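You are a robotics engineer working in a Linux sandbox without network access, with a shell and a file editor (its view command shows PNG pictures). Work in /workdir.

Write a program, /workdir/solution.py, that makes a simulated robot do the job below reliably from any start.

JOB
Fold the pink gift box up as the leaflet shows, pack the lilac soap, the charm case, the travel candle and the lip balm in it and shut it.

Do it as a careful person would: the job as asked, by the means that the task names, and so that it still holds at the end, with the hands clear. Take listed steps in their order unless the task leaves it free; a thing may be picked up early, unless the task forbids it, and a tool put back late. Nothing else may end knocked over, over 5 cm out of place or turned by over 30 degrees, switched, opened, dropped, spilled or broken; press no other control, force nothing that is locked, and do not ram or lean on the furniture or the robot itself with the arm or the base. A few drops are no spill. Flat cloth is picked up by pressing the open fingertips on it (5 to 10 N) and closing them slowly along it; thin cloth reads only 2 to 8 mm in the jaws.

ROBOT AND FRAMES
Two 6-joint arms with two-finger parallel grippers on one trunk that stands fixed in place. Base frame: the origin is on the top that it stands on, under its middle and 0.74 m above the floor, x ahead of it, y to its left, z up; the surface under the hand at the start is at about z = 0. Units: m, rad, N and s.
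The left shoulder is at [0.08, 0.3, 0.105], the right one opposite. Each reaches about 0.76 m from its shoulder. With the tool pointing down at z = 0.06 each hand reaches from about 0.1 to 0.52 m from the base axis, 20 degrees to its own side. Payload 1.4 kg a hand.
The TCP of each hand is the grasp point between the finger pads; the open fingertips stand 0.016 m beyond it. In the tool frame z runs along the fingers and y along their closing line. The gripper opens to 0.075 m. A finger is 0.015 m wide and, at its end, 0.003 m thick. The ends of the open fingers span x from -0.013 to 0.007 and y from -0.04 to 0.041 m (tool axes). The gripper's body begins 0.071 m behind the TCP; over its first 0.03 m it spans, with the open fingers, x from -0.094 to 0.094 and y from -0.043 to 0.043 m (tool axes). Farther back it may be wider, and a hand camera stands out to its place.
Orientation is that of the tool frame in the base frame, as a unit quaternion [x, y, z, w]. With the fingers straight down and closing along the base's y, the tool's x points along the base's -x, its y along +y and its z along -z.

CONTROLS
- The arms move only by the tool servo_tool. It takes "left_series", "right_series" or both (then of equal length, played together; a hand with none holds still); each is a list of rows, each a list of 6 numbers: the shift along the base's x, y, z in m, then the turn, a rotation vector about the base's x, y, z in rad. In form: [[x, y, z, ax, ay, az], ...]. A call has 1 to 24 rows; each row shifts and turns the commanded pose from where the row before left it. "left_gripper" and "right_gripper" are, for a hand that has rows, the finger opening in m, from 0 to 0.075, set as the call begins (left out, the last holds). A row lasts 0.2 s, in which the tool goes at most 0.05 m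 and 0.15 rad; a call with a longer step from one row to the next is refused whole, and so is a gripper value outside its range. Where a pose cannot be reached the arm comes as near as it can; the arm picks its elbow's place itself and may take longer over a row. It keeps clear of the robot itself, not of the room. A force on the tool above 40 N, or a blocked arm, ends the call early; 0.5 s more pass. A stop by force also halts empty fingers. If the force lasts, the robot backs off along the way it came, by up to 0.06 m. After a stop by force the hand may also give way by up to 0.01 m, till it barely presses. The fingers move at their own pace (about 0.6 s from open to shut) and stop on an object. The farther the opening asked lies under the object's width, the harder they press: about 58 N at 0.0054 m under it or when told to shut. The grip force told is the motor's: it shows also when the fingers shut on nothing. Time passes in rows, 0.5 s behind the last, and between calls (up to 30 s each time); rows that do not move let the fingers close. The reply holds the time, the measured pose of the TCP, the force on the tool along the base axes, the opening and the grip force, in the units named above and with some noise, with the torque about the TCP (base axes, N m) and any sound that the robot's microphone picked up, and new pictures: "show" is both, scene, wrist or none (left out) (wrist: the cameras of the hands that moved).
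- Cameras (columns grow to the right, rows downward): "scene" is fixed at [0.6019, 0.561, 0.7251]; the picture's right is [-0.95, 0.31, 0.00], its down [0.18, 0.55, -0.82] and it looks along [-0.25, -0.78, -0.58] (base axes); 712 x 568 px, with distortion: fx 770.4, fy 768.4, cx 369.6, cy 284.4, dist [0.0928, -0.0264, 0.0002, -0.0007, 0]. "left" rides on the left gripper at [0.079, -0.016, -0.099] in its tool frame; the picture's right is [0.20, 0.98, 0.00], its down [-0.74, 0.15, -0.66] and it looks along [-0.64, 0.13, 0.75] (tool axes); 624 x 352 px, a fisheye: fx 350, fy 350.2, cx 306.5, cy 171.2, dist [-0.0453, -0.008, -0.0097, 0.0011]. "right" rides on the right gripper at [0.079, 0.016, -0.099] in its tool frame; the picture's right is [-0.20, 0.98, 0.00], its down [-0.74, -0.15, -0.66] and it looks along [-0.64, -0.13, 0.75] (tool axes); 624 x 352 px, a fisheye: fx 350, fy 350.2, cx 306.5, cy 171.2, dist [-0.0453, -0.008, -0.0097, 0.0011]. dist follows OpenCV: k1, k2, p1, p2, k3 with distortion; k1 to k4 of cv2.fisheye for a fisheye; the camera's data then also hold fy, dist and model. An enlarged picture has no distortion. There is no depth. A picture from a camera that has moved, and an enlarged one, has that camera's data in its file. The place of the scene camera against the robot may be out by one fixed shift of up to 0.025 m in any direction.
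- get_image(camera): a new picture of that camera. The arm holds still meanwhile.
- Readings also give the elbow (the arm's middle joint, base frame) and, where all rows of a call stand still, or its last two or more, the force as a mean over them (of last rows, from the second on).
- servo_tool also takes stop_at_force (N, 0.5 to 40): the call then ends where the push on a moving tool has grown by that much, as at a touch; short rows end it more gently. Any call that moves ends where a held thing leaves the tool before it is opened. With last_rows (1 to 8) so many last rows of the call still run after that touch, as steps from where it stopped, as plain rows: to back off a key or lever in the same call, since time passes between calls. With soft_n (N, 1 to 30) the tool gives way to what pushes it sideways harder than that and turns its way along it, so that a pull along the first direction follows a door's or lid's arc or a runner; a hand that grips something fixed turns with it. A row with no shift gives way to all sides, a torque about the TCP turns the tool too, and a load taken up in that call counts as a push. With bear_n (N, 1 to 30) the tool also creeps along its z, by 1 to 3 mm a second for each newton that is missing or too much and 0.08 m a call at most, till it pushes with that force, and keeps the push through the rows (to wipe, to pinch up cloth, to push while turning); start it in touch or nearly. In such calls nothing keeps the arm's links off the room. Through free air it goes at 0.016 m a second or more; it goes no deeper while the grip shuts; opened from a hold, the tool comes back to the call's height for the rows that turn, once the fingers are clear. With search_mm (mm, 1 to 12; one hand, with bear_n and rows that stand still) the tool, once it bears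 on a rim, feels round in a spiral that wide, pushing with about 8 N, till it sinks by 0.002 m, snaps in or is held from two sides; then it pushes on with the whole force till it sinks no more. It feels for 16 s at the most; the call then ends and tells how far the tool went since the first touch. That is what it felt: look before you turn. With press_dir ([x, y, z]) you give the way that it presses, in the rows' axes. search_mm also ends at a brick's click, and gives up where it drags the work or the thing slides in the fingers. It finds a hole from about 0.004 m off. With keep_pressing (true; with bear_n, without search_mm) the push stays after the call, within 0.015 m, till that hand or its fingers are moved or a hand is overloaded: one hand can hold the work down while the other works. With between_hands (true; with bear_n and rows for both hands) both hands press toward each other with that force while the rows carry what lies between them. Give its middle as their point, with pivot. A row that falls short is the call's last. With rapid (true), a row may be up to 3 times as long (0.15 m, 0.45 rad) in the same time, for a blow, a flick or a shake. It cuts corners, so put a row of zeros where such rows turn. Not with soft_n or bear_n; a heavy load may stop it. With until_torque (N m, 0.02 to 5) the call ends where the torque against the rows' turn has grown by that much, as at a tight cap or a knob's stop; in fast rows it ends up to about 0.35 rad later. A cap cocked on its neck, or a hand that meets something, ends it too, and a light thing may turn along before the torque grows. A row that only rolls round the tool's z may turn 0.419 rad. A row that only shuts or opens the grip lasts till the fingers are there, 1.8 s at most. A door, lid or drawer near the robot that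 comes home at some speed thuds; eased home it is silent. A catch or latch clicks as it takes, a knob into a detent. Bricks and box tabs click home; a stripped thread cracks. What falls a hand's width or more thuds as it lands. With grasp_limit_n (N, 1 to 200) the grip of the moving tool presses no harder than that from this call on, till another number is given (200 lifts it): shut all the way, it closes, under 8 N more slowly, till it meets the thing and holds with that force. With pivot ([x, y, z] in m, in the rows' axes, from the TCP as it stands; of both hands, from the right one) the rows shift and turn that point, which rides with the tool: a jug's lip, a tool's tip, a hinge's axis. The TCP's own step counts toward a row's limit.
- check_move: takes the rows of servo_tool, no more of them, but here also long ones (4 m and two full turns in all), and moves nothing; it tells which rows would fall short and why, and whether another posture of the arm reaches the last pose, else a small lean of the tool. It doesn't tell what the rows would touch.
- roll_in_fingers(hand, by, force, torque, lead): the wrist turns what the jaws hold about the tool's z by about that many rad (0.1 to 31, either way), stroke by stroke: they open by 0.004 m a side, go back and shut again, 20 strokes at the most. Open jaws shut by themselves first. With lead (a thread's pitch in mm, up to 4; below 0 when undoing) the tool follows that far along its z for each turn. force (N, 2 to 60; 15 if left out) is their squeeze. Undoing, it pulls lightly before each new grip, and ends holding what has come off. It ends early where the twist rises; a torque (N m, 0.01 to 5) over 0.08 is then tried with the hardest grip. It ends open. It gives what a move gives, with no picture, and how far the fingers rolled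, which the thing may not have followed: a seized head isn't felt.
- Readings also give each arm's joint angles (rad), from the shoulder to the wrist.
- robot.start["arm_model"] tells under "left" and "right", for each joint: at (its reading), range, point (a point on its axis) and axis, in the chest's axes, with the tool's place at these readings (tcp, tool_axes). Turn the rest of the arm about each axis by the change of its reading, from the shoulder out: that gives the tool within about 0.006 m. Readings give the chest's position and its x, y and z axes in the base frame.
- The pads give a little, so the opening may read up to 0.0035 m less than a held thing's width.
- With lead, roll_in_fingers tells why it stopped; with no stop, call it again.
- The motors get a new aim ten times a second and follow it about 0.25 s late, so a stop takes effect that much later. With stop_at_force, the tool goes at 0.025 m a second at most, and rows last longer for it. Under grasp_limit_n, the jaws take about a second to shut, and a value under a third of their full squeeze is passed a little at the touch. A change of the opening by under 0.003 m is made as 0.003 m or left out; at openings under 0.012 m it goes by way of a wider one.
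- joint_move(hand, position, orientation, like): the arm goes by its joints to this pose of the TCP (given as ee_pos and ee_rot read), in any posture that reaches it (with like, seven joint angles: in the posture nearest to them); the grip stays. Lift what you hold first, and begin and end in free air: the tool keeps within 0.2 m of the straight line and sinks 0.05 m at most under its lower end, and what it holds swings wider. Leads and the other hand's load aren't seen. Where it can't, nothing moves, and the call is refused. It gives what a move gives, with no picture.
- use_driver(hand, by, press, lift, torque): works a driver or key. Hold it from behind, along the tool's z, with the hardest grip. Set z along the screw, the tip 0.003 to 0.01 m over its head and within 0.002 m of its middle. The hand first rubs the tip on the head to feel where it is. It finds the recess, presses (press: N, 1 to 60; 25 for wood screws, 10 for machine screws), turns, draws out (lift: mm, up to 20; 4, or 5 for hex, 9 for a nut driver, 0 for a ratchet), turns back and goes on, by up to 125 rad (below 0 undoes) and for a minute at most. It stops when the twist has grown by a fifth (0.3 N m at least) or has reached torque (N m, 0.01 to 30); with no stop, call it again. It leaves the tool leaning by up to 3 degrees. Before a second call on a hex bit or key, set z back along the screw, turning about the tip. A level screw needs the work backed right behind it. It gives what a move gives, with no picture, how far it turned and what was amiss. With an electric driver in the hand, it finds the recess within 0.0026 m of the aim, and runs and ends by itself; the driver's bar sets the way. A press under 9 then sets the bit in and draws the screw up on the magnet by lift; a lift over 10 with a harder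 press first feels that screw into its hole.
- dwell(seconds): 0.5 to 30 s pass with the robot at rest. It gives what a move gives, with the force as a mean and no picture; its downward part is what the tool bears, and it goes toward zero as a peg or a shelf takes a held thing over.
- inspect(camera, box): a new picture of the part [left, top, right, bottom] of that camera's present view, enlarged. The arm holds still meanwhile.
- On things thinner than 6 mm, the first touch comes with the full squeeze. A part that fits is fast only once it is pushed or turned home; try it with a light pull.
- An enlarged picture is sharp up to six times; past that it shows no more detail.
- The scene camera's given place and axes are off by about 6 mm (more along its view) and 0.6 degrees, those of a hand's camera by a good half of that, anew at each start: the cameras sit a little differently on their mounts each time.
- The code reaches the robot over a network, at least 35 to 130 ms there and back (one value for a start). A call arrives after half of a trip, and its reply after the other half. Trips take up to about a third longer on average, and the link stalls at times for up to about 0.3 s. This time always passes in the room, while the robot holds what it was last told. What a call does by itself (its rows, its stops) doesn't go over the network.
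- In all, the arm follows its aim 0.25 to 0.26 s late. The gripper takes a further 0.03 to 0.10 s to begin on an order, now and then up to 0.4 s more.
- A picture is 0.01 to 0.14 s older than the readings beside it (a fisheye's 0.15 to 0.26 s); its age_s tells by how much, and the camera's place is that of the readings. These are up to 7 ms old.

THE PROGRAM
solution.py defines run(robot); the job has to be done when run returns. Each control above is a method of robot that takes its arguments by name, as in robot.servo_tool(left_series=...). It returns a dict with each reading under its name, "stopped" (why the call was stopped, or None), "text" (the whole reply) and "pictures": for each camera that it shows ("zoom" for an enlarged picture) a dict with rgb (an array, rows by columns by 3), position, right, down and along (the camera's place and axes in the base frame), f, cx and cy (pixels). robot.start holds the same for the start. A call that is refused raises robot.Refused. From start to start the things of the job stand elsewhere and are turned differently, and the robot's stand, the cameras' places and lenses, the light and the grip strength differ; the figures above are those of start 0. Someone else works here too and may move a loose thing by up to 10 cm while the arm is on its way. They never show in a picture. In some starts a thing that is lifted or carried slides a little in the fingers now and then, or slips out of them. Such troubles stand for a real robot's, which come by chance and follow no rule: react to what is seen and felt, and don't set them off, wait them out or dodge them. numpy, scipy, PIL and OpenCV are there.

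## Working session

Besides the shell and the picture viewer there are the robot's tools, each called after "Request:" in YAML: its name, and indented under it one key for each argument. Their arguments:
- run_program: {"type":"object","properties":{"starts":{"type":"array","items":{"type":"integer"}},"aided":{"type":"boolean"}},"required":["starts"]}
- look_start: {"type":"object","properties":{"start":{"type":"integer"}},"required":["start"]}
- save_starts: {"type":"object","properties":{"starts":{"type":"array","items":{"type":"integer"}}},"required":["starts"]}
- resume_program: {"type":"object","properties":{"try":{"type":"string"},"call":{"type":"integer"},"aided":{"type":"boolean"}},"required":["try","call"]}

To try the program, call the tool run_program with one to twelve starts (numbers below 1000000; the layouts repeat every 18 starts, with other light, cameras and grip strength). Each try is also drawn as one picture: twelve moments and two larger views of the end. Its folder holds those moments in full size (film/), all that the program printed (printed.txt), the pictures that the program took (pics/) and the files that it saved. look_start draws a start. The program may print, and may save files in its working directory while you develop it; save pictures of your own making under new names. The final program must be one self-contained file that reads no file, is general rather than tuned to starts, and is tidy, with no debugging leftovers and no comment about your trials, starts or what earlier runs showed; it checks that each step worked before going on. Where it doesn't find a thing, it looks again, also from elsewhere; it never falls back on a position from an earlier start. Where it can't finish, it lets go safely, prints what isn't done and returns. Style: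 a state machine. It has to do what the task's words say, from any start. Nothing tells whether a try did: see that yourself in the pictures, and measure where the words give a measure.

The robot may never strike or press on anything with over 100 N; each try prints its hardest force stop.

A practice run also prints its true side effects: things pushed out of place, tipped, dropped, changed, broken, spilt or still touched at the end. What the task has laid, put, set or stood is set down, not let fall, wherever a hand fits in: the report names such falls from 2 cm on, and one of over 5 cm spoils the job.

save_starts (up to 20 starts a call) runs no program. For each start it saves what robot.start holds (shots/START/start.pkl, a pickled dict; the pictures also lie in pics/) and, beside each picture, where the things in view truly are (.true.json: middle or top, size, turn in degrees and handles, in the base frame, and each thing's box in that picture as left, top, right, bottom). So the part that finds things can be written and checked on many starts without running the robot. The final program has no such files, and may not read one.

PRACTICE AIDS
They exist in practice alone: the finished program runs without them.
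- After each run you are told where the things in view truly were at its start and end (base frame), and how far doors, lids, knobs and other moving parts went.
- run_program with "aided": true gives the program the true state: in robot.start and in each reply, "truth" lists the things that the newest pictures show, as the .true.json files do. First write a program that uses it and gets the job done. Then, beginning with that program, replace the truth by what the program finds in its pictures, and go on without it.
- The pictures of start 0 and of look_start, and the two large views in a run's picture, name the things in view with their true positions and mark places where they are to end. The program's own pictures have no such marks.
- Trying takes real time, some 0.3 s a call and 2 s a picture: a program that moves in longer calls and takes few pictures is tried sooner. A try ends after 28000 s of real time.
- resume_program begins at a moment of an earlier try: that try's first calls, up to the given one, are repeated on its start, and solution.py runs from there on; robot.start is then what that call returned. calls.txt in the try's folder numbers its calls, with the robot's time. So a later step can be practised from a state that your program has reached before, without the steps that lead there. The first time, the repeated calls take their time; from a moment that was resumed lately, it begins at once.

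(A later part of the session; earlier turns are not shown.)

```bash
cd /workdir && cat src/h_job.py
```

```text
# ---------------------------------------------------------------- the job

FRONT, LID = ["front", "top", "inner"], ["back", "lid", "tuck"]
WINGS = {"right": "wing+", "left": "wing-"}
SIDE_GRIPS = [edge_grip(name, 0.033, s * X, 0, 15) for name in SIDES.values() for s in (1, -1)]
WALL_GRIPS = SIDE_GRIPS + [front_grip(Y), front_grip(-Y)]

# How far each ear is overbent. The ear of the side that no hand holds while the front is
# rolled is bent less, so that it springs against the front wall.
EARS = {"back ear+": 175, "front ear+": 135, "back ear-": 175, "front ear-": 175}

# The angles that the locked front wall holds.
LOCKED = {"top": 86, "inner": 94, "side+": 89.5, "side-": 89.5, "front ear+": 90, "front ear-": 90}

# The shapes in which the front and the lid can come to rest, from open to shut.
FRONT_SHAPES = [
    {**dict(zip(FRONT, angles)), "side+": 69, "side-": 69, "front ear+": 68, "front ear-": 80}
    for angles in ((0, 0, 0), (42, 0, 0), (50, 20, 15), (50, 33, 35), (51, 40, 63))
] + [{**LOCKED, "front": 89.3}]
LID_SHAPES = [dict(zip(LID, angles)) for angles in (
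    (17, 1, 44), (46, 3, 44), (46, 25, 44), (48, 40, 60), (88, 92, 86))]

# Each gift's place in the box: x, y and heading.
SLOTS = {"lilac soap": (-0.005, 0.05, 0), "charm case": (0.015, -0.052, 90),
         "travel candle": (-0.035, -0.01, 0), "lip balm": (0.019, -0.0035, 90)}

# Corners of the floor that the lid's flaps leave free, and of each gift's share of it.
FLOOR = (-0.066, -0.083), (0.046, 0.082)
ZONES = {"lilac soap": ((-0.06, 0.016), (0.046, 0.082)),
         "charm case": ((-0.016, -0.083), (0.046, -0.025)),
         "travel candle": ((-0.066, -0.045), (-0.005, 0.02)), "lip balm": FLOOR}

# Where to start again after trouble in a state, if not at that state itself.
RESTARTS = {"clear_table": "survey", "centre_blank": "survey", "fold_side": "lift_sides",
            "raise_front": "check_front", "roll_front": "check_front", "scoop_front": "check_front",
            "pinch_front": "check_front", "lock_front": "check_front",
            "crease_wings": "fold_wing",
            "raise_lid": "check_lid", "tuck_in": "check_lid", "press_home": "check_lid"}

# What is in doubt at such a new start: the creases, and the shapes that the box may have.
DOUBTS = {"lift_sides": (SIDES.values(), []), "fold_ear": (EARS, []),
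          "check_front": ([], FRONT_SHAPES), "fold_tuck": (LID, []),
          "fold_wing": (WINGS.values(), []), "check_lid": ([], LID_SHAPES)}

# How often a state may be entered, where that is not twelve times.
PATIENCE = {"clear_table": 20, "overhang": 16, "pack": 28}


def springs_to(angle):
    """The angle at which a crease comes to rest after it has been bent so far."""
    return 0.533 * (angle - 9) + 2


class Job(Packer):
    """The states. Each looks whether its work is done, does one piece of it if not, and
    gives the name of the state that comes next."""

    def __init__(self, robot, site):
        super().__init__(robot, site)
        self.packed, self.flush = [], False
        self.state, self.failed, self.trouble, self.visits = "survey", None, None, Counter()

    def survey(self):
        for postures in self.site.rising:
            self.pose_arms(postures)
        views = [self.picture("scene")]
        self.tracker.locate(views)
        self.tracker.observe(views, 0.03, 8)
        views += self.scan(HIGH_UP)
        self.gifts = {}
        self.note_gifts(views, GIFTS)
        self.spots = free_spots(views[1:])
        self.site.measure(views[1:])
        return "clear_table"

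    def clear_table(self):
        self.seek(GIFTS)
        for name, place in self.gifts.items():
            if self.site.aside(place[:3, 3]) < 0:
                self.park(name, relay=True)
                return "clear_table"
        return "centre_blank"

    def park(self, name, relay=False):
        """Carries a gift out of the work area, or else relays it to the hand that can."""
        others = [place[:3, 3] for other, place in self.gifts.items() if other != name]
        spots = [spot for spot in self.spots
                 if all(norm(spot - other) > self.site.spacing for other in others)]
        aside = [spot for spot in spots if self.site.aside(spot) > 0.02]
        aside.sort(key=lambda spot: self.site.berth(spot) + 0.1 * norm(spot - self.gifts[name][:3, 3]))
        midway = sorted(spots + [self.box.centre + CARD / 2 * Z],
                        key=lambda spot: norm(spot - self.site.middle)) if relay else []
        for spot in aside[:20] + midway[:1]:
            hand = self.site.hand_for(spot)
            targets = [place for place in turned(pose(spot), 45) if self.site.aside(spot) < 0
                       or self.easiest(hand, turned(place, GIFTS[name].period), self.site.stretch)[0] > 0.1]
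            if targets and self.plan(name, targets, ANY_LEAN)[0] > 0.01:
                return self.carry(name, targets, ANY_LEAN)
        raise Trouble(f"there is no place to put the {name} aside")

    def centre_blank(self):
        middle = apply(self.box.place, -0.045 * X)
        if abs(middle - self.site.middle)[1] < 0.09:
            return "calibrate"
        hand, spot = self.site.hand_for(middle), middle + max(0.0, 0.24 - middle[0]) * X
        self.make_way(hand)
        self.drag({hand: spot}, pose((self.site.middle - spot) * (1, 1.1, 0)) @ self.box.place)
        self.look()
        return "centre_blank"

    def calibrate(self):
        """Learns the arms' errors from pictures of the blank in several postures."""
        self.look()
        for hand in HANDS:
            self.make_way(hand)
            for posture in self.site.calibration[hand]:
                self.pose_arms({hand: posture})
                self.glance(hand)
        for view in self.views:
            self.tracker.correct(view)
        self.site.edge = table_end(self.views, self.site.pivot, self.site.outward)
        return "overhang"

    def flat_sides(self):
        return [name for name in SIDES.values() if self.box.angles[name] < 25]

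    def overhang(self):
        """Slides the blank until ears of its flat sides stand out over the table's edge."""
        goal = self.site.overhang(self.flat_sides())[0]
        miss = difference(self.box.place, goal)
        if (abs(miss[:3] @ self.site.outward) + 0.12 * abs(miss[5]) < 0.024
                and abs(miss[:3] @ np.cross(Z, self.site.outward)) < 0.03):
            return "lift_sides"
        walls = [grip for grip in SIDE_GRIPS if grip[0] not in self.flat_sides()]
        if walls and abs(miss[5]) > rad(45):
            self.shift_box(centred(self.site.pivot, bearing(goal[:, 0])), walls, 0, 0)
            return "overhang"
        goal = self.site.slide_to(self.box, goal)
        swing = deg(difference(self.box.place, goal)[5])
        middle = apply(self.box.place, -0.04 * X)
        middle[0] += np.clip(0.22 - middle[0], 0, 0.05)
        if len(self.site.hands) == 1:
            self.make_way(*self.site.hands)
            self.twirl(*self.site.hands, middle, goal)
        else:
            self.drag({hand: middle + 0.1 * s * about(Z, -swing / 2) @ Y
                       for hand, s in HANDS.items()}, goal)
        self.look()
        return "overhang"

    def lift_sides(self):
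        """Bends the side walls by their ears, far enough to be gripped themselves."""
        if not self.flat_sides():
            return "fold_side"
        place, grips, home = self.site.overhang(self.flat_sides())
        if not near(self.box.place, place, 0.04, 12):
            return "overhang"
        names, home = [name for name, _ in grips.values()], self.box.placed(home)

        def bent(box, angle):
            return box.folded(dict.fromkeys(names, angle))

        if len(grips) == 1:
            self.make_way(*grips)
        self.slide_on(grips, bent(self.box, 25), sink=0.007)
        self.clamp(grips, bent(self.box, 25).raised(0.002))
        self.guide(bent(home, 45).raised(0.002), bent(home, 84), bent(home, springs_to(84)))
        for hand in grips:
            self.release(hand, 0.03)
        self.tracker.expect(self.box, names)
        self.look()
        return "lift_sides"

    def fold_side(self):
        for side, name in SIDES.items():
            if self.box.angles[name] < 62:
                (hand, station), s = self.site.folding[name], HANDS[side]
                if self.shift_box(station, SIDE_GRIPS, 0.08, 30):
                    return "fold_side"
                self.take(hand, edge_grip(name, 0.04, -X, 0, 15), 0.03)
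                self.guide(self.box.placed(moved(station, 0.01, 0.03 * s, -8 * s)).folded({name: 138}))
                self.guide(self.box.placed(station).folded({name: 74}))
                self.release(hand)
                self.tracker.expect(self.box, [name])
                self.look()
                return "fold_side"
        return "fold_ear"

    def fold_ear(self):
        def setting(name):
            hand, station = self.site.folding[PANELS[name].parent]
            return hand, moved(station, 0, 0, 8 * np.sign(PANELS[name].hinge[1])), moved(station, -0.01)

        due = [name for name, most in EARS.items() if self.box.angles[name] < springs_to(most) - 22]
        if not due:
            return "raise_front"
        name = min(due, key=lambda ear: not near(self.box.place, setting(ear)[1], 0.15, 45))
        hand, station, home = setting(name)
        if self.shift_box(station, SIDE_GRIPS, 0.06, 24):
            return "fold_ear"
        panel = PANELS[name]
        grip = name, fingertip(panel.hinge + 0.038 * panel.outward,
                               tool_axes(-panel.hinge * Y, -panel.outward))
        self.take(hand, grip, shape=self.reachable(
            hand, grip, self.box, np.arange(self.box.angles[name], 90, 5), 0.15))
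        bent = self.reachable(hand, grip, self.box.placed(station), range(EARS[name], 100, -5), 0)
        rest = springs_to(bent.angles[name] - 12)
        self.guide(bent)
        self.guide(bent.placed(home).folded({name: rest + 10}))
        self.release(hand)
        self.tracker.expect(self.box.folded({name: rest}), [name])
        self.look()
        return "fold_ear"

    def raise_front(self):
        """The right hand tips the box by a side wall, so that the left can grip the front."""
        wall, edge = edge_grip("side-", 0.033, -X, 0.04, 28), edge_grip("inner", 0.03, Y, 0.025, 20)
        creased = sum(self.box.angles[name] for name in FRONT) > 35
        station = self.site.rolling if creased else self.site.raising
        if self.shift_box(station, SIDE_GRIPS):
            return "raise_front"
        self.take("right", wall)
        flat = self.box.placed(station).folded({"side-": 80})
        if creased:
            self.hold_down(flat)
            return "roll_front" if self.box.angles["inner"] < 25 else "scoop_front"
        tipped = flat.placed(flat.place @ motion(vec(0, 0, 0, rad(-24), 0, 0), 0.11 * Y))
        self.guide(flat.raised(0.004), tipped.folded({"side-": 75}))
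        self.slide_on({"left": edge}, flat.folded({"front": 30}), run_in=0.05)
        self.guide(flat)
        self.clamp({"left": edge}, flat.folded({"front": 30}))
        self.guide(flat.folded({"front": 80, "side-": 76}), right=("base", -10), left=("front", 3))
        self.guide(flat.folded({"front": 80, "side-": 94}), flat.folded({"front": 92, "side-": 94}),
                   right=("base", -12), left=("front", 3.5))
        self.guide(self.box.folded({"front": 50}), right=("base", -14))
        self.release("left")
        self.tracker.expect(self.box.folded({"front": 42}), ["front"])
        self.glance("left")
        if station is not self.site.rolling:
            self.make_way("right")
            self.hold_down(self.box.folded({"side-": 94}))
        return "roll_front"

    def hold_down(self, box):
        """The right hand takes the box to where its front is rolled, and bears down on it."""
        box = box.placed(self.site.rolling)
        self.guide(box.raised(0.003), box)
        self.guide(box.folded({"side-": 94}), right=("base", -14))

    def straddle(self, point, tilt, offset, force):
        """Joint aims for one left fingertip at a point, the jaws open across the front wall."""
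        tool = fingertip(point, about(Y, tilt) @ tool_axes(-Z, Y, 20), offset)
        return self.arms.solve("left", self.box.place @ tool, self.box.place[:3, :3] @ force)

    def roll_front(self):
        """While the right hand holds the box, the left rolls the inner wall over the ears."""
        rolled, opening = max(10, self.box.angles["top"] + self.box.angles["inner"]), 0.052

        def push(front, roll, force, gap=0.0):
            top = min(68, max(roll / 2, roll - 12))
            frame = Box(lying(0, 0, 0), {"front": front, "top": top, "inner": roll - top}).frames["inner"]
            return self.straddle(
                apply(frame, vec(0.144, 0.045, -CARD / 2 - gap)),
                np.interp(roll + front, (50, 100, 140, 215), (12, 25, 25, 4)), -opening / 2 - 0.002,
                force * frame[:3, 2] - min(force, np.interp(roll, (40, 85, 125), (0, 1.2, 5.5))) * X)

        def roll(angles, force):
            self.arms.play({"left": [push(90, max(angle, rolled), force) for angle in angles]},
                           pace=0.012)

        self.arms.play({"left": self.arms.route("left", push(self.box.angles["front"], rolled, 0, 0.03),
                                                self.clearance())}, {"left": opening}, rest=1)
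        self.glance("left")
        start = self.box.angles["front"]
        if start + rolled < 38:
            raise Trouble("the front wall is not up")
        self.arms.play({"left": [push(start + share * (90 - start), rolled, 2.5 * share)
                                 for share in np.linspace(0, 1, 5)]}, pace=0.02)
        roll((25, 40, 55), 5)
        roll((70, 88), 7)
        # Easing off lets an ear that the wall has dragged along slide back under the wall's top.
        for angles, force in (((78,), 2), ((95,), 7), ((85,), 2), ((105, 125), 7)) * 3:
            roll(angles, force)
        return "pinch_front"

    def scoop_front(self):
        """Takes up a front that was rolled and has sprung open: one finger lifts it from behind."""
        def push(front, tilt, opening, force, gap=0.0):
            frame = Box(lying(0, 0, 0), {"front": front}).frames["front"]
            return self.straddle(apply(frame, vec(0.097, 0.045, -CARD / 2)) + gap * X, tilt,
                                 opening / 2, force * frame[:3, 2])

        self.arms.play({"left": self.arms.route("left", push(45, 50, 0.07, 0, 0.04),
                                                self.clearance())}, {"left": 0.07})
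        self.arms.play({"left": [push(front, 50, 0.07, (front - 45) / 7)
                                 for front in (45, 60, 75, 90)]}, pace=0.015)
        self.arms.play({"left": [push(90, 45, 0.037, 6)]}, {"left": 0.037}, may_slip=True)
        for height, load in ((0.037, 0), (0.02, 6)) * 5:
< truncated lines 299-329 >
...(self):
        """While the left hand pinches the wall, the right presses on it until the tabs click."""
        spot = fingertip(vec(0.0545, -0.072, 0.045), tool_axes(vec(0.25, 0.25, -1), about(Z, 160) @ X))
        if "right" in self.grips:
            self.release("right", 0.024)
            self.rise("right", height=0.025)
        self.arms.travel({"right": pose(0.018 * Z) @ self.box.place @ spot}, {"right": 0}, 0.045, 1)
        self.tracker.expect(self.box.folded({**LOCKED, "front": 90, "top": 68, "inner": 112}))
        self.glance("right")
        tool, way = self.box.place @ spot, 0.12 * self.box.place[:3, 0] - Z
        self.arms.settle({"right": pose(0.012 * Z) @ tool})

        def press(force):
            self.arms.play({"right": [self.arms.solve("right", tool, force * way)]},
                           pace=0.012, rest=1, may_slip=True)
            if (self.arms.tool("right") - tool)[2, 3] < -0.018:
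                raise Trouble("the finger is not on the wall")

        # Should the finger skid off the wall, the left hand keeps its hold for the next press.
        with suppress(Trouble):
            for force in (3, 12, 20, 25):
                press(force)
            # The pads hold the inner wall back, so they let go of it while it is being pressed.
            self.arms.play({"left": [self.arms.joints("left")]}, {"left": 0.0135}, rest=4,
                           may_slip=True)
            self.arms.grip({"left": 0.02 if self.arms.clicks else 0})
            press(29)
            press(0)
        self.rise("right", height=0.06)
        if not self.arms.clicks and self.visits["lock_front"] % 4:
            self.arms.play({"left": [self.arms.aim["left"]]}, {"left": 0}, may_slip=True, squeeze=3)
            return "lock_front"
        self.release("left", 0.03 if self.arms.clicks else 0.05)
        self.tracker.expect(self.box.folded(LOCKED), shapes=[] if self.arms.clicks else FRONT_SHAPES)
        self.look()
        return "check_front"

    def check_front(self):
        if self.box.angles["front"] < 78 or not self.arms.clicks:
            self.arms.clicks = 0
            return "raise_front"
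        self.tracker.locked = FRONT_SHAPES[-1]
        return "fold_tuck"

    def fold_tuck(self):
        """One hand tips the box by its front, so that the other can grip the lid's flap."""
        if self.box.angles["tuck"] > 30 and self.box.angles["back"] > 9:
            return "fold_wing"
        if self.shift_box(self.site.tipping, WALL_GRIPS):
            return "fold_tuck"
        (holder, wall), (hand, edge) = self.site.tuck_grips.items()
        flat = self.box.placed(self.site.tipping)
        self.take(holder, wall)
        self.guide(flat.raised(0.003),
                   flat.placed(flat.place @ motion(vec(0, 0, 0, 0, rad(6), 0), 0.068 * X)))
        self.slide_on({hand: edge}, self.box.folded({"tuck": 20}))
        self.guide(flat)
        self.clamp({hand: edge}, flat.folded({"tuck": 25, "back": 4}))
        flat = flat.placed(self.site.tucking)
        lifted = self.reachable(hand, edge, flat.folded({"lid": 8, "back": 64}), range(30, -10, -5), 0)
        self.guide(flat.folded({"tuck": 95, "back": 1}), lifted)
        self.guide(flat.folded({"tuck": 48, "lid": 2, "back": 22}))
        self.release(hand)
        self.release(holder)
        self.tracker.expect(flat.folded({"tuck": 44, "lid": 1, "back": 17}), ["back", "tuck"])
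        self.look()
        return "fold_tuck"

    def fold_wing(self):
        for side, name in WINGS.items():
            if self.box.angles[name] < 50:
                hand, station = self.site.folding[name]
                if self.shift_box(station, WALL_GRIPS, 0.03, 10):
                    return "fold_wing"
                grips = {hand: edge_grip(name, 0.028, X, -0.015, 20)}
                shape = self.box.folded({name: max(20, self.box.angles[name])})
                self.make_way(hand)
                self.slide_on(grips, shape, sink=0.006)
                self.clamp(grips, shape)
                self.guide(shape.placed(moved(station, -0.02, 0, -12 * HANDS[side])).folded({name: 135}))
                self.guide(shape.placed(station).folded({name: 75}))
                self.release(hand)
                self.tracker.expect(self.box.folded({name: 67}), [name])
                self.look()
                return "fold_wing"
        return "crease_wings"

    def crease_wings(self):
        """Both hands iron the wings flat on the lid, so that they spring back to upright."""
        if min(self.box.angles[name] for name in WINGS.values()) > 82:
            return "pack"
        if self.shift_box(self.site.ironing, WALL_GRIPS, 0.04, 12):
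            return "crease_wings"
        opening, flat = 0.036, self.box.folded({"back": 0, "lid": 0})

        def finger(hand, box, inward, height):
            spot = vec(-0.181, -HANDS[hand] * (0.087 - inward), height)
            axes = box.place[:3, :3] @ about(X, 22 * HANDS[hand]) @ tool_axes(-Z, X, 10)
            return fingertip(apply(box.frames["lid"], spot), axes, HANDS[hand] * opening / 2)

        self.arms.travel({hand: finger(hand, self.box, -0.032, 0.06) for hand in HANDS},
                         dict.fromkeys(HANDS, opening), self.clearance())
        for *where, squeeze, load in ((self.box, -0.028, 0.021, 0, 0), (self.box, -0.003, 0.021, 1.8, 0),
                                      (flat, 0, 0.021, 2, 0), (flat, 0.01, 0.017, 4.5, 2),
                                      (flat, 0.025, 0, 4, 7)):
            self.arms.play({hand: [self.arms.solve(hand, finger(hand, *where),
                                                   squeeze * s * flat.place[:3, 1] - load * Z)]
                            for hand, s in HANDS.items()}, pace=0.015)
        self.rise(*HANDS, height=0.07)
        self.tracker.expect(self.box.folded(dict.fromkeys(WINGS.values(), 89)), WINGS.values())
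        self.look()
        return "crease_wings"

    def pack(self):
        if self.shift_box(self.site.packing, WALL_GRIPS, 0.035, 10):
            return "pack"
        self.gifts = {name: place for name, place in self.gifts.items() if not self.by_box(place)}
        self.note_gifts(self.views, GIFTS, in_box=True)
        self.seek(GIFTS)
        if all(self.lies_in(name, FLOOR) for name in GIFTS):
            self.packed = list(GIFTS)
            return "raise_lid"
        self.packed = [name for name in GIFTS if self.lies_in(name, ZONES[name])]
        due = [name for name in GIFTS if name not in self.packed]
        targets = turned(self.box.place @ lying(*SLOTS[due[0]]), 180)
        if self.plan(due[0], targets, BOX_LEAN)[0] < 0.02:
            self.park(due[0])
        else:
            self.carry(due[0], targets, BOX_LEAN)
        self.tracker.expect(self.box)
        self.look()
        return "pack"

    def lies_in(self, name, zone):
        outline = apply(invert(self.box.place) @ self.gifts[name], GIFTS[name].rings[1])[:, :2]
        excess = max((zone[0] - outline).max(), (outline - zone[1]).max())
        return excess < (0.003 if name in self.packed else 0)

    def poke(self, hand, point, pitch, force=ORIGIN, opening=0.0):
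        """Joint aims for the lower fingertip at a point, the hand coming from its end of the box."""
        along = vec(-HANDS[hand] * np.cos(rad(pitch)), 0, -np.sin(rad(pitch)))
        axes = about(Z, self.site.slants[hand]) @ tool_axes(along, Y, 12)
        tool = fingertip(point, axes, HANDS[hand] * opening / 2)
        return self.arms.solve(hand, self.box.place @ tool, self.box.place[:3, :3] @ force)

    def raise_lid(self):
        """The right fingertip swings back wall and lid up; the left hand steadies the box."""
        def push(back, lid, pitch, radius):
            frame = Box(np.eye(4), {"back": back, "lid": lid}).frames["lid"]
            return self.poke("right", apply(frame, vec(-0.109 - radius, 0, -CARD)), pitch,
                             0.14 / max(radius, 0.04) * frame[:3, 2])

        def lead(*points):
            self.arms.play({"left": [self.poke("left", vec(x, 0, z), pitch)
                                     for x, z, pitch in points]}, {"left": 0}, rest=1)

        if self.shift_box(self.site.closing, WALL_GRIPS):
            return "raise_lid"
        self.take("left", front_grip(Y), 0.022)
        self.guide(self.box.placed(self.site.closing))
        self.pose_arms({"right": self.site.lookout("right", self.box)})
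        self.glance("right")
        under = [self.poke("right", vec(x, 0, 0.012), 25) for x in (-0.28, -0.24, -0.2)]
        self.arms.play({"right": self.arms.route("right", under[0], self.clearance())},
                       {"right": 0}, 0.048)
        lid = self.box.angles["lid"]
        if lid < 15:
            self.arms.play({"right": under + [push(back, 5, 18, 0.085)
                                              for back in (20, 35, 50, 65, 80, 90)]}, pace=0.025)
            self.arms.play({"right": [push(70, 0, 18, 0.085)]})
            swing = [push(90, *step) for step in (
                (5, 18, 0.09), (20, 25, 0.09), (35, 35, 0.085), (50, 45, 0.08))]
        else:
            # A creased lid gives way before the back wall does, so the push begins low down.
            swing = under + [push(*step) for step in (
                (45, lid, 18, 0.024), (60, lid + 5, 18, 0.022), (75, lid + 10, 25, 0.022),
                (88, 50, 35, 0.022), (88, 52, 42, 0.055))]
        self.release("left", 0.022)
        self.arms.play({"left": [self.poke("left", vec(0.1, 0, 0.07), 65)]})
        lead((0.1, 0.04, 40), (0.068, 0.028, 35))
        self.arms.play({"right": swing + [push(90, 60, 50, 0.075)]}, pace=0.02)
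        lead((0.115, 0.05, 40), (0.115, 0.13, 55))
        self.tracker.expect(self.box.folded({"back": 91, "lid": 54}))
        self.glance("left")
        return "tuck_in"

    def tuck_in(self):
        """One left finger folds the flap in behind the front, and the other then shuts the lid.

        The right hand backs the box meanwhile.
        """
        opening = 0.04

        def push(lid, tuck, pitch, force, gap=0.0):
            frame = Box(np.eye(4), {"back": 88, "lid": lid, "tuck": tuck}).frames["tuck"]
            return self.poke("left", apply(frame, vec(-0.2533, 0, -CARD / 2 - gap)), pitch,
                             force * (frame[:3, 2] - 0.2 * Z), opening)

        def steady(force):
            return self.poke("right", vec(-0.07, 0, 0.032), 25, force * X)

        lid = self.box.angles["back"] + self.box.angles["lid"] - 88
        if not (self.box_seen and 42 < lid < 70):
            raise Trouble("the lid is not over the box")
        self.arms.play({"left": [push(lid, 45, 55, 0, 0.025), push(lid + 5, 60, 55, 1.5)]},
                       {"left": opening}, 0.02)
        self.arms.play({"right": [self.poke("right", vec(x, 0, z), pitch) for x, z, pitch in (
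            (-0.05, 0.09, 40), (-0.1, 0.09, 30), (-0.1, 0.032, 25))] + [steady(1)]}, pace=0.025)
        steps = [(push(*step), step[-1]) for step in (
            (66, 80, 45, 4), (68, 104, 40, 5.7), (74, 104, 40, 5.7), (81, 102, 45, 5))]
        steps += [(self.poke("left", vec(x, 0, z), pitch, vec(-force, 0, -load), opening), force)
                  for x, z, pitch, force, load in (
                      (0.05, 0.05, 65, 4.5, 2), (0.054, 0.05, 80, 3, 2.5), (0.066, 0.052, 88, 0, 2),
                      (0.078, 0.05, 90, 0, 2.5), (0.078, 0.043, 90, 0, 4))]
        for aim, force in steps:
            self.arms.play({"left": [aim], "right": [steady(max(1, force))]}, pace=0.012,
                           may_slip=True)
        self.rise("left")
        self.release("right", 0)
        self.tracker.expect(self.box.folded(LID_SHAPES[-1]), shapes=LID_SHAPES)
        self.look()
        return "check_lid"

    def press_home(self):
        """Two fingertips press the lid flush with the front wall, and feel that it gets there."""
        spot = fingertip(vec(0.0575, 0, 0.0445), tool_axes(vec(0.08, 0, -1), about(Z, -12) @ X))
        tool = self.box.place @ spot
        self.arms.travel({"left": pose(0.025 * Z) @ tool}, {"left": 0.02}, self.clearance())
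        self.arms.settle({"left": pose(0.025 * Z) @ tool})
        self.arms.play({"left": [self.arms.solve("left", tool, -force * Z) for force in (0, 18)]},
                       pace=0.012, rest=3)
        self.flush = (self.arms.tool("left") - tool)[2, 3] < 0.008
        self.rise("left")
        self.tracker.expect(self.box, shapes=LID_SHAPES)
        self.look()
        return "check_lid"

    def check_lid(self):
        if self.box.angles["back"] + self.box.angles["lid"] < 155:
            self.flush = False
            return "raise_lid"
        return "done" if self.flush else "press_home"

    def let_go(self):
        """Sets down what is carried, frees the hands and lifts them clear."""
        if self.load:
            _, hand, lean, source = self.load
            if self.arms.width(hand) > 0.015:
                if not near(self.arms.tool(hand), grasp(source, lean), 0.02, 10):
                    self.ferry(source)
                self.arms.lower(hand, grasp(source, lean))
                self.unload()
            self.load = None
        for hand in list(self.grips):
            self.release(hand, 0.03)
        self.rise(*HANDS, height=0.06)

    def recover(self):
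        """Lets go, finds the box anew and goes back to the start of the step that failed."""
        state = RESTARTS.get(self.failed, self.failed)
        self.misses, self.attempt = self.misses + self.attempt, []
        self.let_go()
        if state != "survey":
            box = Box(lying(*self.box.centre[:2], self.box.heading), self.rested)
            self.tracker.expect(box, *DOUBTS.get(state, ()))
            self.look()
        return state

    def step(self):
        try:
            return getattr(self, self.state)()
        except (Trouble, self.robot.Refused) as trouble:
            self.trouble = trouble
            if self.state != "recover":
                self.failed = self.state
            return "recover"

    def give_up(self):
        state = self.failed if self.state == "recover" else self.state
        missing = ", ".join(name for name in GIFTS if name not in self.packed) or "none"
        print(f"Not done: the box is not shut. Stopped at '{state.replace('_', ' ')}' "
              f"({self.trouble or 'no progress'}). Gifts not packed: {missing}.")
        for _ in range(3):
            try:
                return self.let_go()
            except (Trouble, self.robot.Refused):
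                continue

    def work(self):
        while self.state != "done":
            self.visits[self.state] += 1
            if self.visits[self.state] > PATIENCE.get(self.state, 12):
                return self.give_up()
            self.state = self.step()


def run(robot):
    side = open_side(View("scene", robot.start["pictures"]["scene"]))
    Job(Mirror(robot) if side == "left" else robot, Corner() if side else Site()).work()
```

```bash
cd /workdir && cat src/ff_site.py && sed -n 295,332p src/h_job.py
```

```text
# ---------------------------------------------------------------- where the work is done
# Postures are those of the left arm, unless they are listed by hand.

UPRIGHT = vec(0, -0.35, 1.55, 1.45, 0, 0)
HIGH_UP = vec(0, -0.35, 1.55, 1.45, -0.7, -1.57)
LOOKOUT = vec(-0.2, -0.03, 1.85, 1.15, -1.03, -1.7)
STAND_BY = vec(-0.05, 0.1, 1.65, 1.2, 0, 0)
FOLDED = vec(0, -0.52, 1.8, 1.47, 0, 0)
CALIBRATION = np.array([(-0.45, 0.4, 1.55, 1.2, -0.5, -1.2), (0.2, 0.1, 2.25, 1.3, -1.25, -1.65),
                        (0.15, -0.2, 2.4, 1.1, -1.2, -0.45), (-1, -0.05, 1.95, 1.2, 0.05, 1.8),
                        (-0.9, 0.2, 1.7, 1.2, 0.35, 0.6)])
SIDES = {"left": "side+", "right": "side-"}


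def mirrored(hand, posture, swing=0.0):
    """A posture for either arm, swung outward about the shoulder."""
    return (posture + vec(swing, 0, 0, 0, 0, 0)) * vec(HANDS[hand], 1, 1, 1, *[HANDS[hand]] * 2)


def edge_grip(name, radius, camera_side, offset, lean):
    """A grip across a flap's free edge: the flap, and the tool's pose on the flat blank."""
    panel = PANELS[name]
    return name, pose(panel.hinge + radius * panel.outward + offset * camera_side,
                      tool_axes(-panel.outward, camera_side, lean))


def front_grip(camera_side):
    """A grip from above on the locked front wall."""
    return "base", fingertip(vec(0.0634, 0, 0.016), tool_axes(-Z, camera_side, 15))


def centred(point, heading):
    """The place at which the blank's middle lies at a point."""
    return moved(lying(*point[:2], heading), 0.04)


class Site:
    """The robot faces the table's edge squarely, and both hands work between the arms."""

    # The hands that can go anywhere, and the way to the table's free edge.
    hands, outward = list(HANDS), X
    # Where the blank is looked at, and where it is turned.
    middle, pivot = vec(0.26, 0, 0), vec(0.25, 0, 0)
    # The box's places for the steps, and how far from them the holding hand may take it over.
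    raising = rolling = lying(0.265, 0, 66)
    tipping = tucking = lying(0.27, 0.08, 108)
    ironing, packing, closing = lying(0.15, 0, 180), lying(0.27, 0.085, 95), lying(0.28, 0.09, 95)
    leeway = 0.15, 72
    # How far apart gifts are put aside, and how far a hand may have to lean to get them back.
    spacing, stretch = 0.1, 26
    # The hand that folds each flap, and the box's place for that.
    folding = {"side+": ("left", lying(0.29, 0, 0)), "side-": ("right", lying(0.29, 0, 0)),
               "wing+": ("right", ironing), "wing-": ("left", ironing)}
    # Hand and grip for the front wall and for the lid's flap, while that is folded.
    tuck_grips = {"left": front_grip(Y), "right": edge_grip("tuck", 0.027, Y, 0, 25)}
    # How far each hand is turned aside while the lid is shut.
    slants = {"left": 0, "right": 0}

    rising = [{hand: mirrored(hand, posture) for hand in HANDS} for posture in (UPRIGHT, HIGH_UP)]
    stand_by = {hand: mirrored(hand, STAND_BY) for hand in HANDS}
    calibration = {hand: mirrored(hand, CALIBRATION) for hand in HANDS}
    # The swings of a scan, each with how far aside the table has to go on for it.
    swings = (0, 0), (0.65, 0.33), (1.3, 0.5), (1.85, 0.7)

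    def __init__(self):
        self.edge, self.fences = None, [(vec(0.87, 0, 0.5), 0.035)]

    def measure(self, views):
        """Notes the table's free edge, and fences off what lies beyond its two ends."""
        self.edge = table_end(views, self.pivot, self.outward)
        low, high = CELLS[0, bare_table(views).sum(0) > 25, 1][[0, -1]]
        self.fences[1:] = (Y, -low), (-Y, high)

    def lookout(self, hand, box):
        return mirrored(hand, LOOKOUT)

    def hand_for(self, point):
        return min(self.hands, key=lambda hand: norm(point - shoulder(hand)))

    def aside(self, point):
        """How far a point is outside the work area."""
        return abs(point[1]) - 0.45

    def berth(self, point):
        """How far a point is from the best places for putting a gift aside."""
        return norm((point[0] - 0.22, abs(point[1]) - 0.55))

    def overhang(self, sides):
        """For flat sides: where the blank is gripped, by which grips, and where it goes then."""
        grips = {hand: edge_grip(name, 0.033, -X, -0.088, 22)
                 for hand, name in SIDES.items() if name in sides}
        return lying(self.edge - 0.022, 0, 0), grips, lying(0.3, 0, 0)

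    def slide_to(self, box, place):
        """How far toward a place the blank is slid in one go."""
        swing = np.clip(deg(difference(box.place, place)[5]), -60, 60)
        return centred(self.pivot, box.heading + swing) if abs(swing) > 35 else place

    def way(self, box, place):
        """The stages by which the box goes to a place."""
        return box.stages(box.placed(place))


class Corner(Site):
    """The robot stands aslant in a corner, and the leaflet hems its left arm in.

    The right hand does all that one hand can do. For the rest it brings the box toward the
    left hand, which reaches through between the mast and the leaflet.
    """

    hands, outward = ["right"], about(Z, 225) @ X
    middle, pivot = vec(0.31, -0.3, 0), vec(0.33, -0.39, 0)
    raising, rolling = lying(0.18, -0.208, 76), lying(0.2, -0.128, 59)
    tipping, tucking = lying(0.355, -0.372, 303), lying(0.335, -0.252, 319)
    ironing = lying(0.154, -0.071, 142)
    packing = closing = lying(0.243, -0.08, 120)
    leeway = 0.035, 12
    spacing, stretch = 0.074, 40
    tuck_grips = {"right": front_grip(-Y), "left": edge_grip("tuck", 0.027, Y, 0, 25)}
    slants = {"left": 0, "right": -26}
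    folding = {"side+": ("right", lying(0.377, -0.436, 28)), "side-": ("right", lying(0.335, -0.535, -85)),
               "wing+": ("right", lying(0.34, -0.465, 90)), "wing-": ("right", lying(0.27, -0.453, 212))}

    rising = [{"left": mirrored("left", FOLDED, swing), "right": mirrored("right", posture)}
              for swing, posture in ((0, UPRIGHT), (-1.1, HIGH_UP))]
    stand_by = {"left": rising[-1]["left"], "right": mirrored("right", STAND_BY, 1)}
    calibration = {
        "left": np.array([(-1.3, -0.4, 1.6, 1.05, -0.3, -1.55), (-1.05, 0.15, 2.2, -0.3, -0.65, -1.7),
                          (-1.65, 0.45, 1.5, 1, 1, 0.85), (-1.5, 0.6, 1.35, 1.1, 0.95, 1.7),
                          (-1.05, 0.5, 1.2, 1.1, 0, 1.6)]),
        "right": np.array([(-0.45, -0.25, 2.1, 0.95, 0, -1.65), (1.15, -0.05, 2.2, 1.25, -1.15, -1.35),
                           (0.85, -0.25, 1.85, 1.25, -0.25, 1.75), (-0.1, 0.45, 1.4, 1.25, 0.45, 1.65),
                           (-1.35, -0.25, 2.4, 1.2, 1, 1.3)])}
    swings = (0, 0), (-0.65, 0), *Site.swings[1:]

    def __init__(self):
        super().__init__()
        self.depth, self.fences = None, []

    def measure(self, views):
        """Notes the table's free edge, and fences off the leaflet, which leans back."""
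        self.edge = table_end(views, self.pivot, self.outward)
        self.depth = table_end(views, vec(0.23, -0.23, 0), -self.outward)
        self.fences[:] = [(0.89 * self.outward + 0.45 * Z, 0.89 * self.depth)]
        if self.depth < 0.19:
            raise Trouble("the leaflet leaves too little room")

    def lookout(self, hand, box):
        offset = box.corners().mean(0) - shoulder(hand)
        if hand == "right":
            return vec(rad(min(bearing(offset), 47)) - 0.85, -0.52, 1.98, 1.28, 0.8, 1.58)
        return vec(-1, 0.2, 1.3, 1.06, -0.6, -1.3) if norm(offset) < 0.73 else self.stand_by[hand]

    def aside(self, point):
        return norm((point - shoulder("right"))[:2]) - 0.535

    def berth(self, point):
        return norm(point - vec(0.6, -0.3, 0))

    def overhang(self, sides):
        name, s = ("side-", -1) if "side-" in sides else ("side+", 1)
        middle = (self.edge - 0.078) * self.outward + 0.62 * np.cross(Z, self.outward)
        place = lying(*middle[:2], 172 - 97 * s) @ pose(0.02 * X)
        grips = {"right": edge_grip(name, 0.033, s * X, -0.088, 5)}
        return place, grips, pose(-0.06 * self.outward) @ place

    def slide_to(self, box, place):
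        """Under one hand the blank turns only as it slides, so it may have to go to and fro."""
        miss, radius = difference(box.place, place), 0.23
        if norm(miss[:3]) + 0.03 > radius * abs(miss[5]):
            return place
        way, point = max((norm(point - box.centre), tuple(point))
                         for point in (self.middle, 2 * self.pivot - self.middle))
        return centred(point, box.heading + deg(np.clip(miss[5], -way / radius, way / radius)))

    def way(self, box, place):
        boxes = [box, *map(self.confined, box.stages(box.placed(place))[2:-3:3]), box.placed(place)]
        return [stage for start, end in zip(boxes, boxes[1:]) for stage in start.stages(end)]

    def confined(self, box):
        """The box, slid clear of the arm's foot, of the gifts put aside and of the leaflet."""
        corners = box.corners()
        away = unit((corners.mean(0) - shoulder("right")) * (1, 1, 0))
        reach = (corners - shoulder("right")) @ away
        shift = min(max(0.0, 0.06 - reach.min()), 0.5 - reach.max()) * away
        shift += max(0.0, 0.035 - self.depth - ((corners + shift) @ self.outward).min()) * self.outward
        return box.placed(pose(shift) @ box.place)


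class Mirror:
    """The robot as a mirror shows it, so that a corner on either side is worked the same way."""

    FLIP = vec(1, -1, 1)

    def __init__(self, robot):
        self.robot, self.Refused = robot, robot.Refused

    @staticmethod
    def swap(name):
        hand, mark, rest = name.partition("_")
        return OTHER.get(hand, hand) + mark + rest

    def reflect(self, reply):
        reply = {self.swap(name): value for name, value in reply.items()}
        for hand in HANDS:
            reply[hand + "_ee_pos"] = self.FLIP * reply[hand + "_ee_pos"]
            reply[hand + "_ee_rot"] = vec(*-self.FLIP, 1) * reply[hand + "_ee_rot"]
        return reply

    def dwell(self, seconds):
        return self.reflect(self.robot.dwell(seconds=seconds))

    def servo_tool(self, **orders):
        for name in {"left_series", "right_series"} & set(orders):
            orders[name] = (np.r_[self.FLIP, -self.FLIP] * orders[name]).tolist()
        return self.reflect(self.robot.servo_tool(
            **{self.swap(name): value for name, value in orders.items()}))

    def get_image(self, camera):
        picture = dict(self.robot.get_image(camera=self.swap(camera))["pictures"][self.swap(camera)])
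        picture.update({name: self.FLIP * picture[name] for name in ("position", "down", "along")},
                       right=-self.FLIP * picture["right"], rgb=np.asarray(picture["rgb"])[:, ::-1])
        picture["cx"] = picture["rgb"].shape[1] - 1 - picture["cx"]
        return {"pictures": {camera: picture}}


        self.arms.play({"left": [push(front, 50, 0.07, (front - 45) / 7)
                                 for front in (45, 60, 75, 90)]}, pace=0.015)
        self.arms.play({"left": [push(90, 45, 0.037, 6)]}, {"left": 0.037}, may_slip=True)
        for height, load in ((0.037, 0), (0.02, 6)) * 5:
            aim = self.straddle(vec(0.0682, 0.045, height), 28, 0.037 / 2, vec(-5, 0, -load))
            self.arms.play({"left": [aim]}, pace=0.012, may_slip=True)
        return "pinch_front"

    def pinch_front(self):
        """The left jaws squeeze the inner wall down against the front wall."""
        def pinch(width, height, load, squeeze=FULL_SQUEEZE):
            aim = self.straddle(vec(0.0682, 0.045, height), -2, max(width, 0.01) / 2,
                                vec(-2, 0, -load))
            self.arms.play({"left": [aim]}, {"left": width}, 0.012, 1, True, squeeze)

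        if apply(self.arms.tool("left"), vec(0, -self.arms.width("left") / 2, TIP))[2] > 0.05:
            raise Trouble("an ear is in the inner wall's way")
        pinch(0.029, 0.012, 3)
        pinch(0.029, 0.004, 10)
        # Prising the side outward makes its ear lift the wall's top, and the tabs off the base.
        self.hold_side(86, 0.5)
        for width in (0.018, 0):
            pinch(width, 0.005, 4)
        if not 0.006 < self.arms.width("left") < 0.012:
            raise Trouble("the inner wall does not come down")
        self.hold_side(89, 0)
        pinch(0, 0.008, 0, squeeze=3)
        return "lock_front"

    def hold_side(self, angle, torque):
        tool = on(self.box.folded({"side-": angle}), self.grips["right"])
        self.arms.play({"right": [self.arms.solve("right", tool, -12 * Z,
                                                  torque * self.box.place[:3, 0])]}, may_slip=True)

    def lock_front(self):
        """While the left hand pinches the wall, the right presses on it until the tabs click."""
        spot = fingertip(vec(0.0545, -0.072, 0.045), tool_axes(vec(0.25, 0.25, -1), about(Z, 160) @ X))
        if "right" in self.grips:
```

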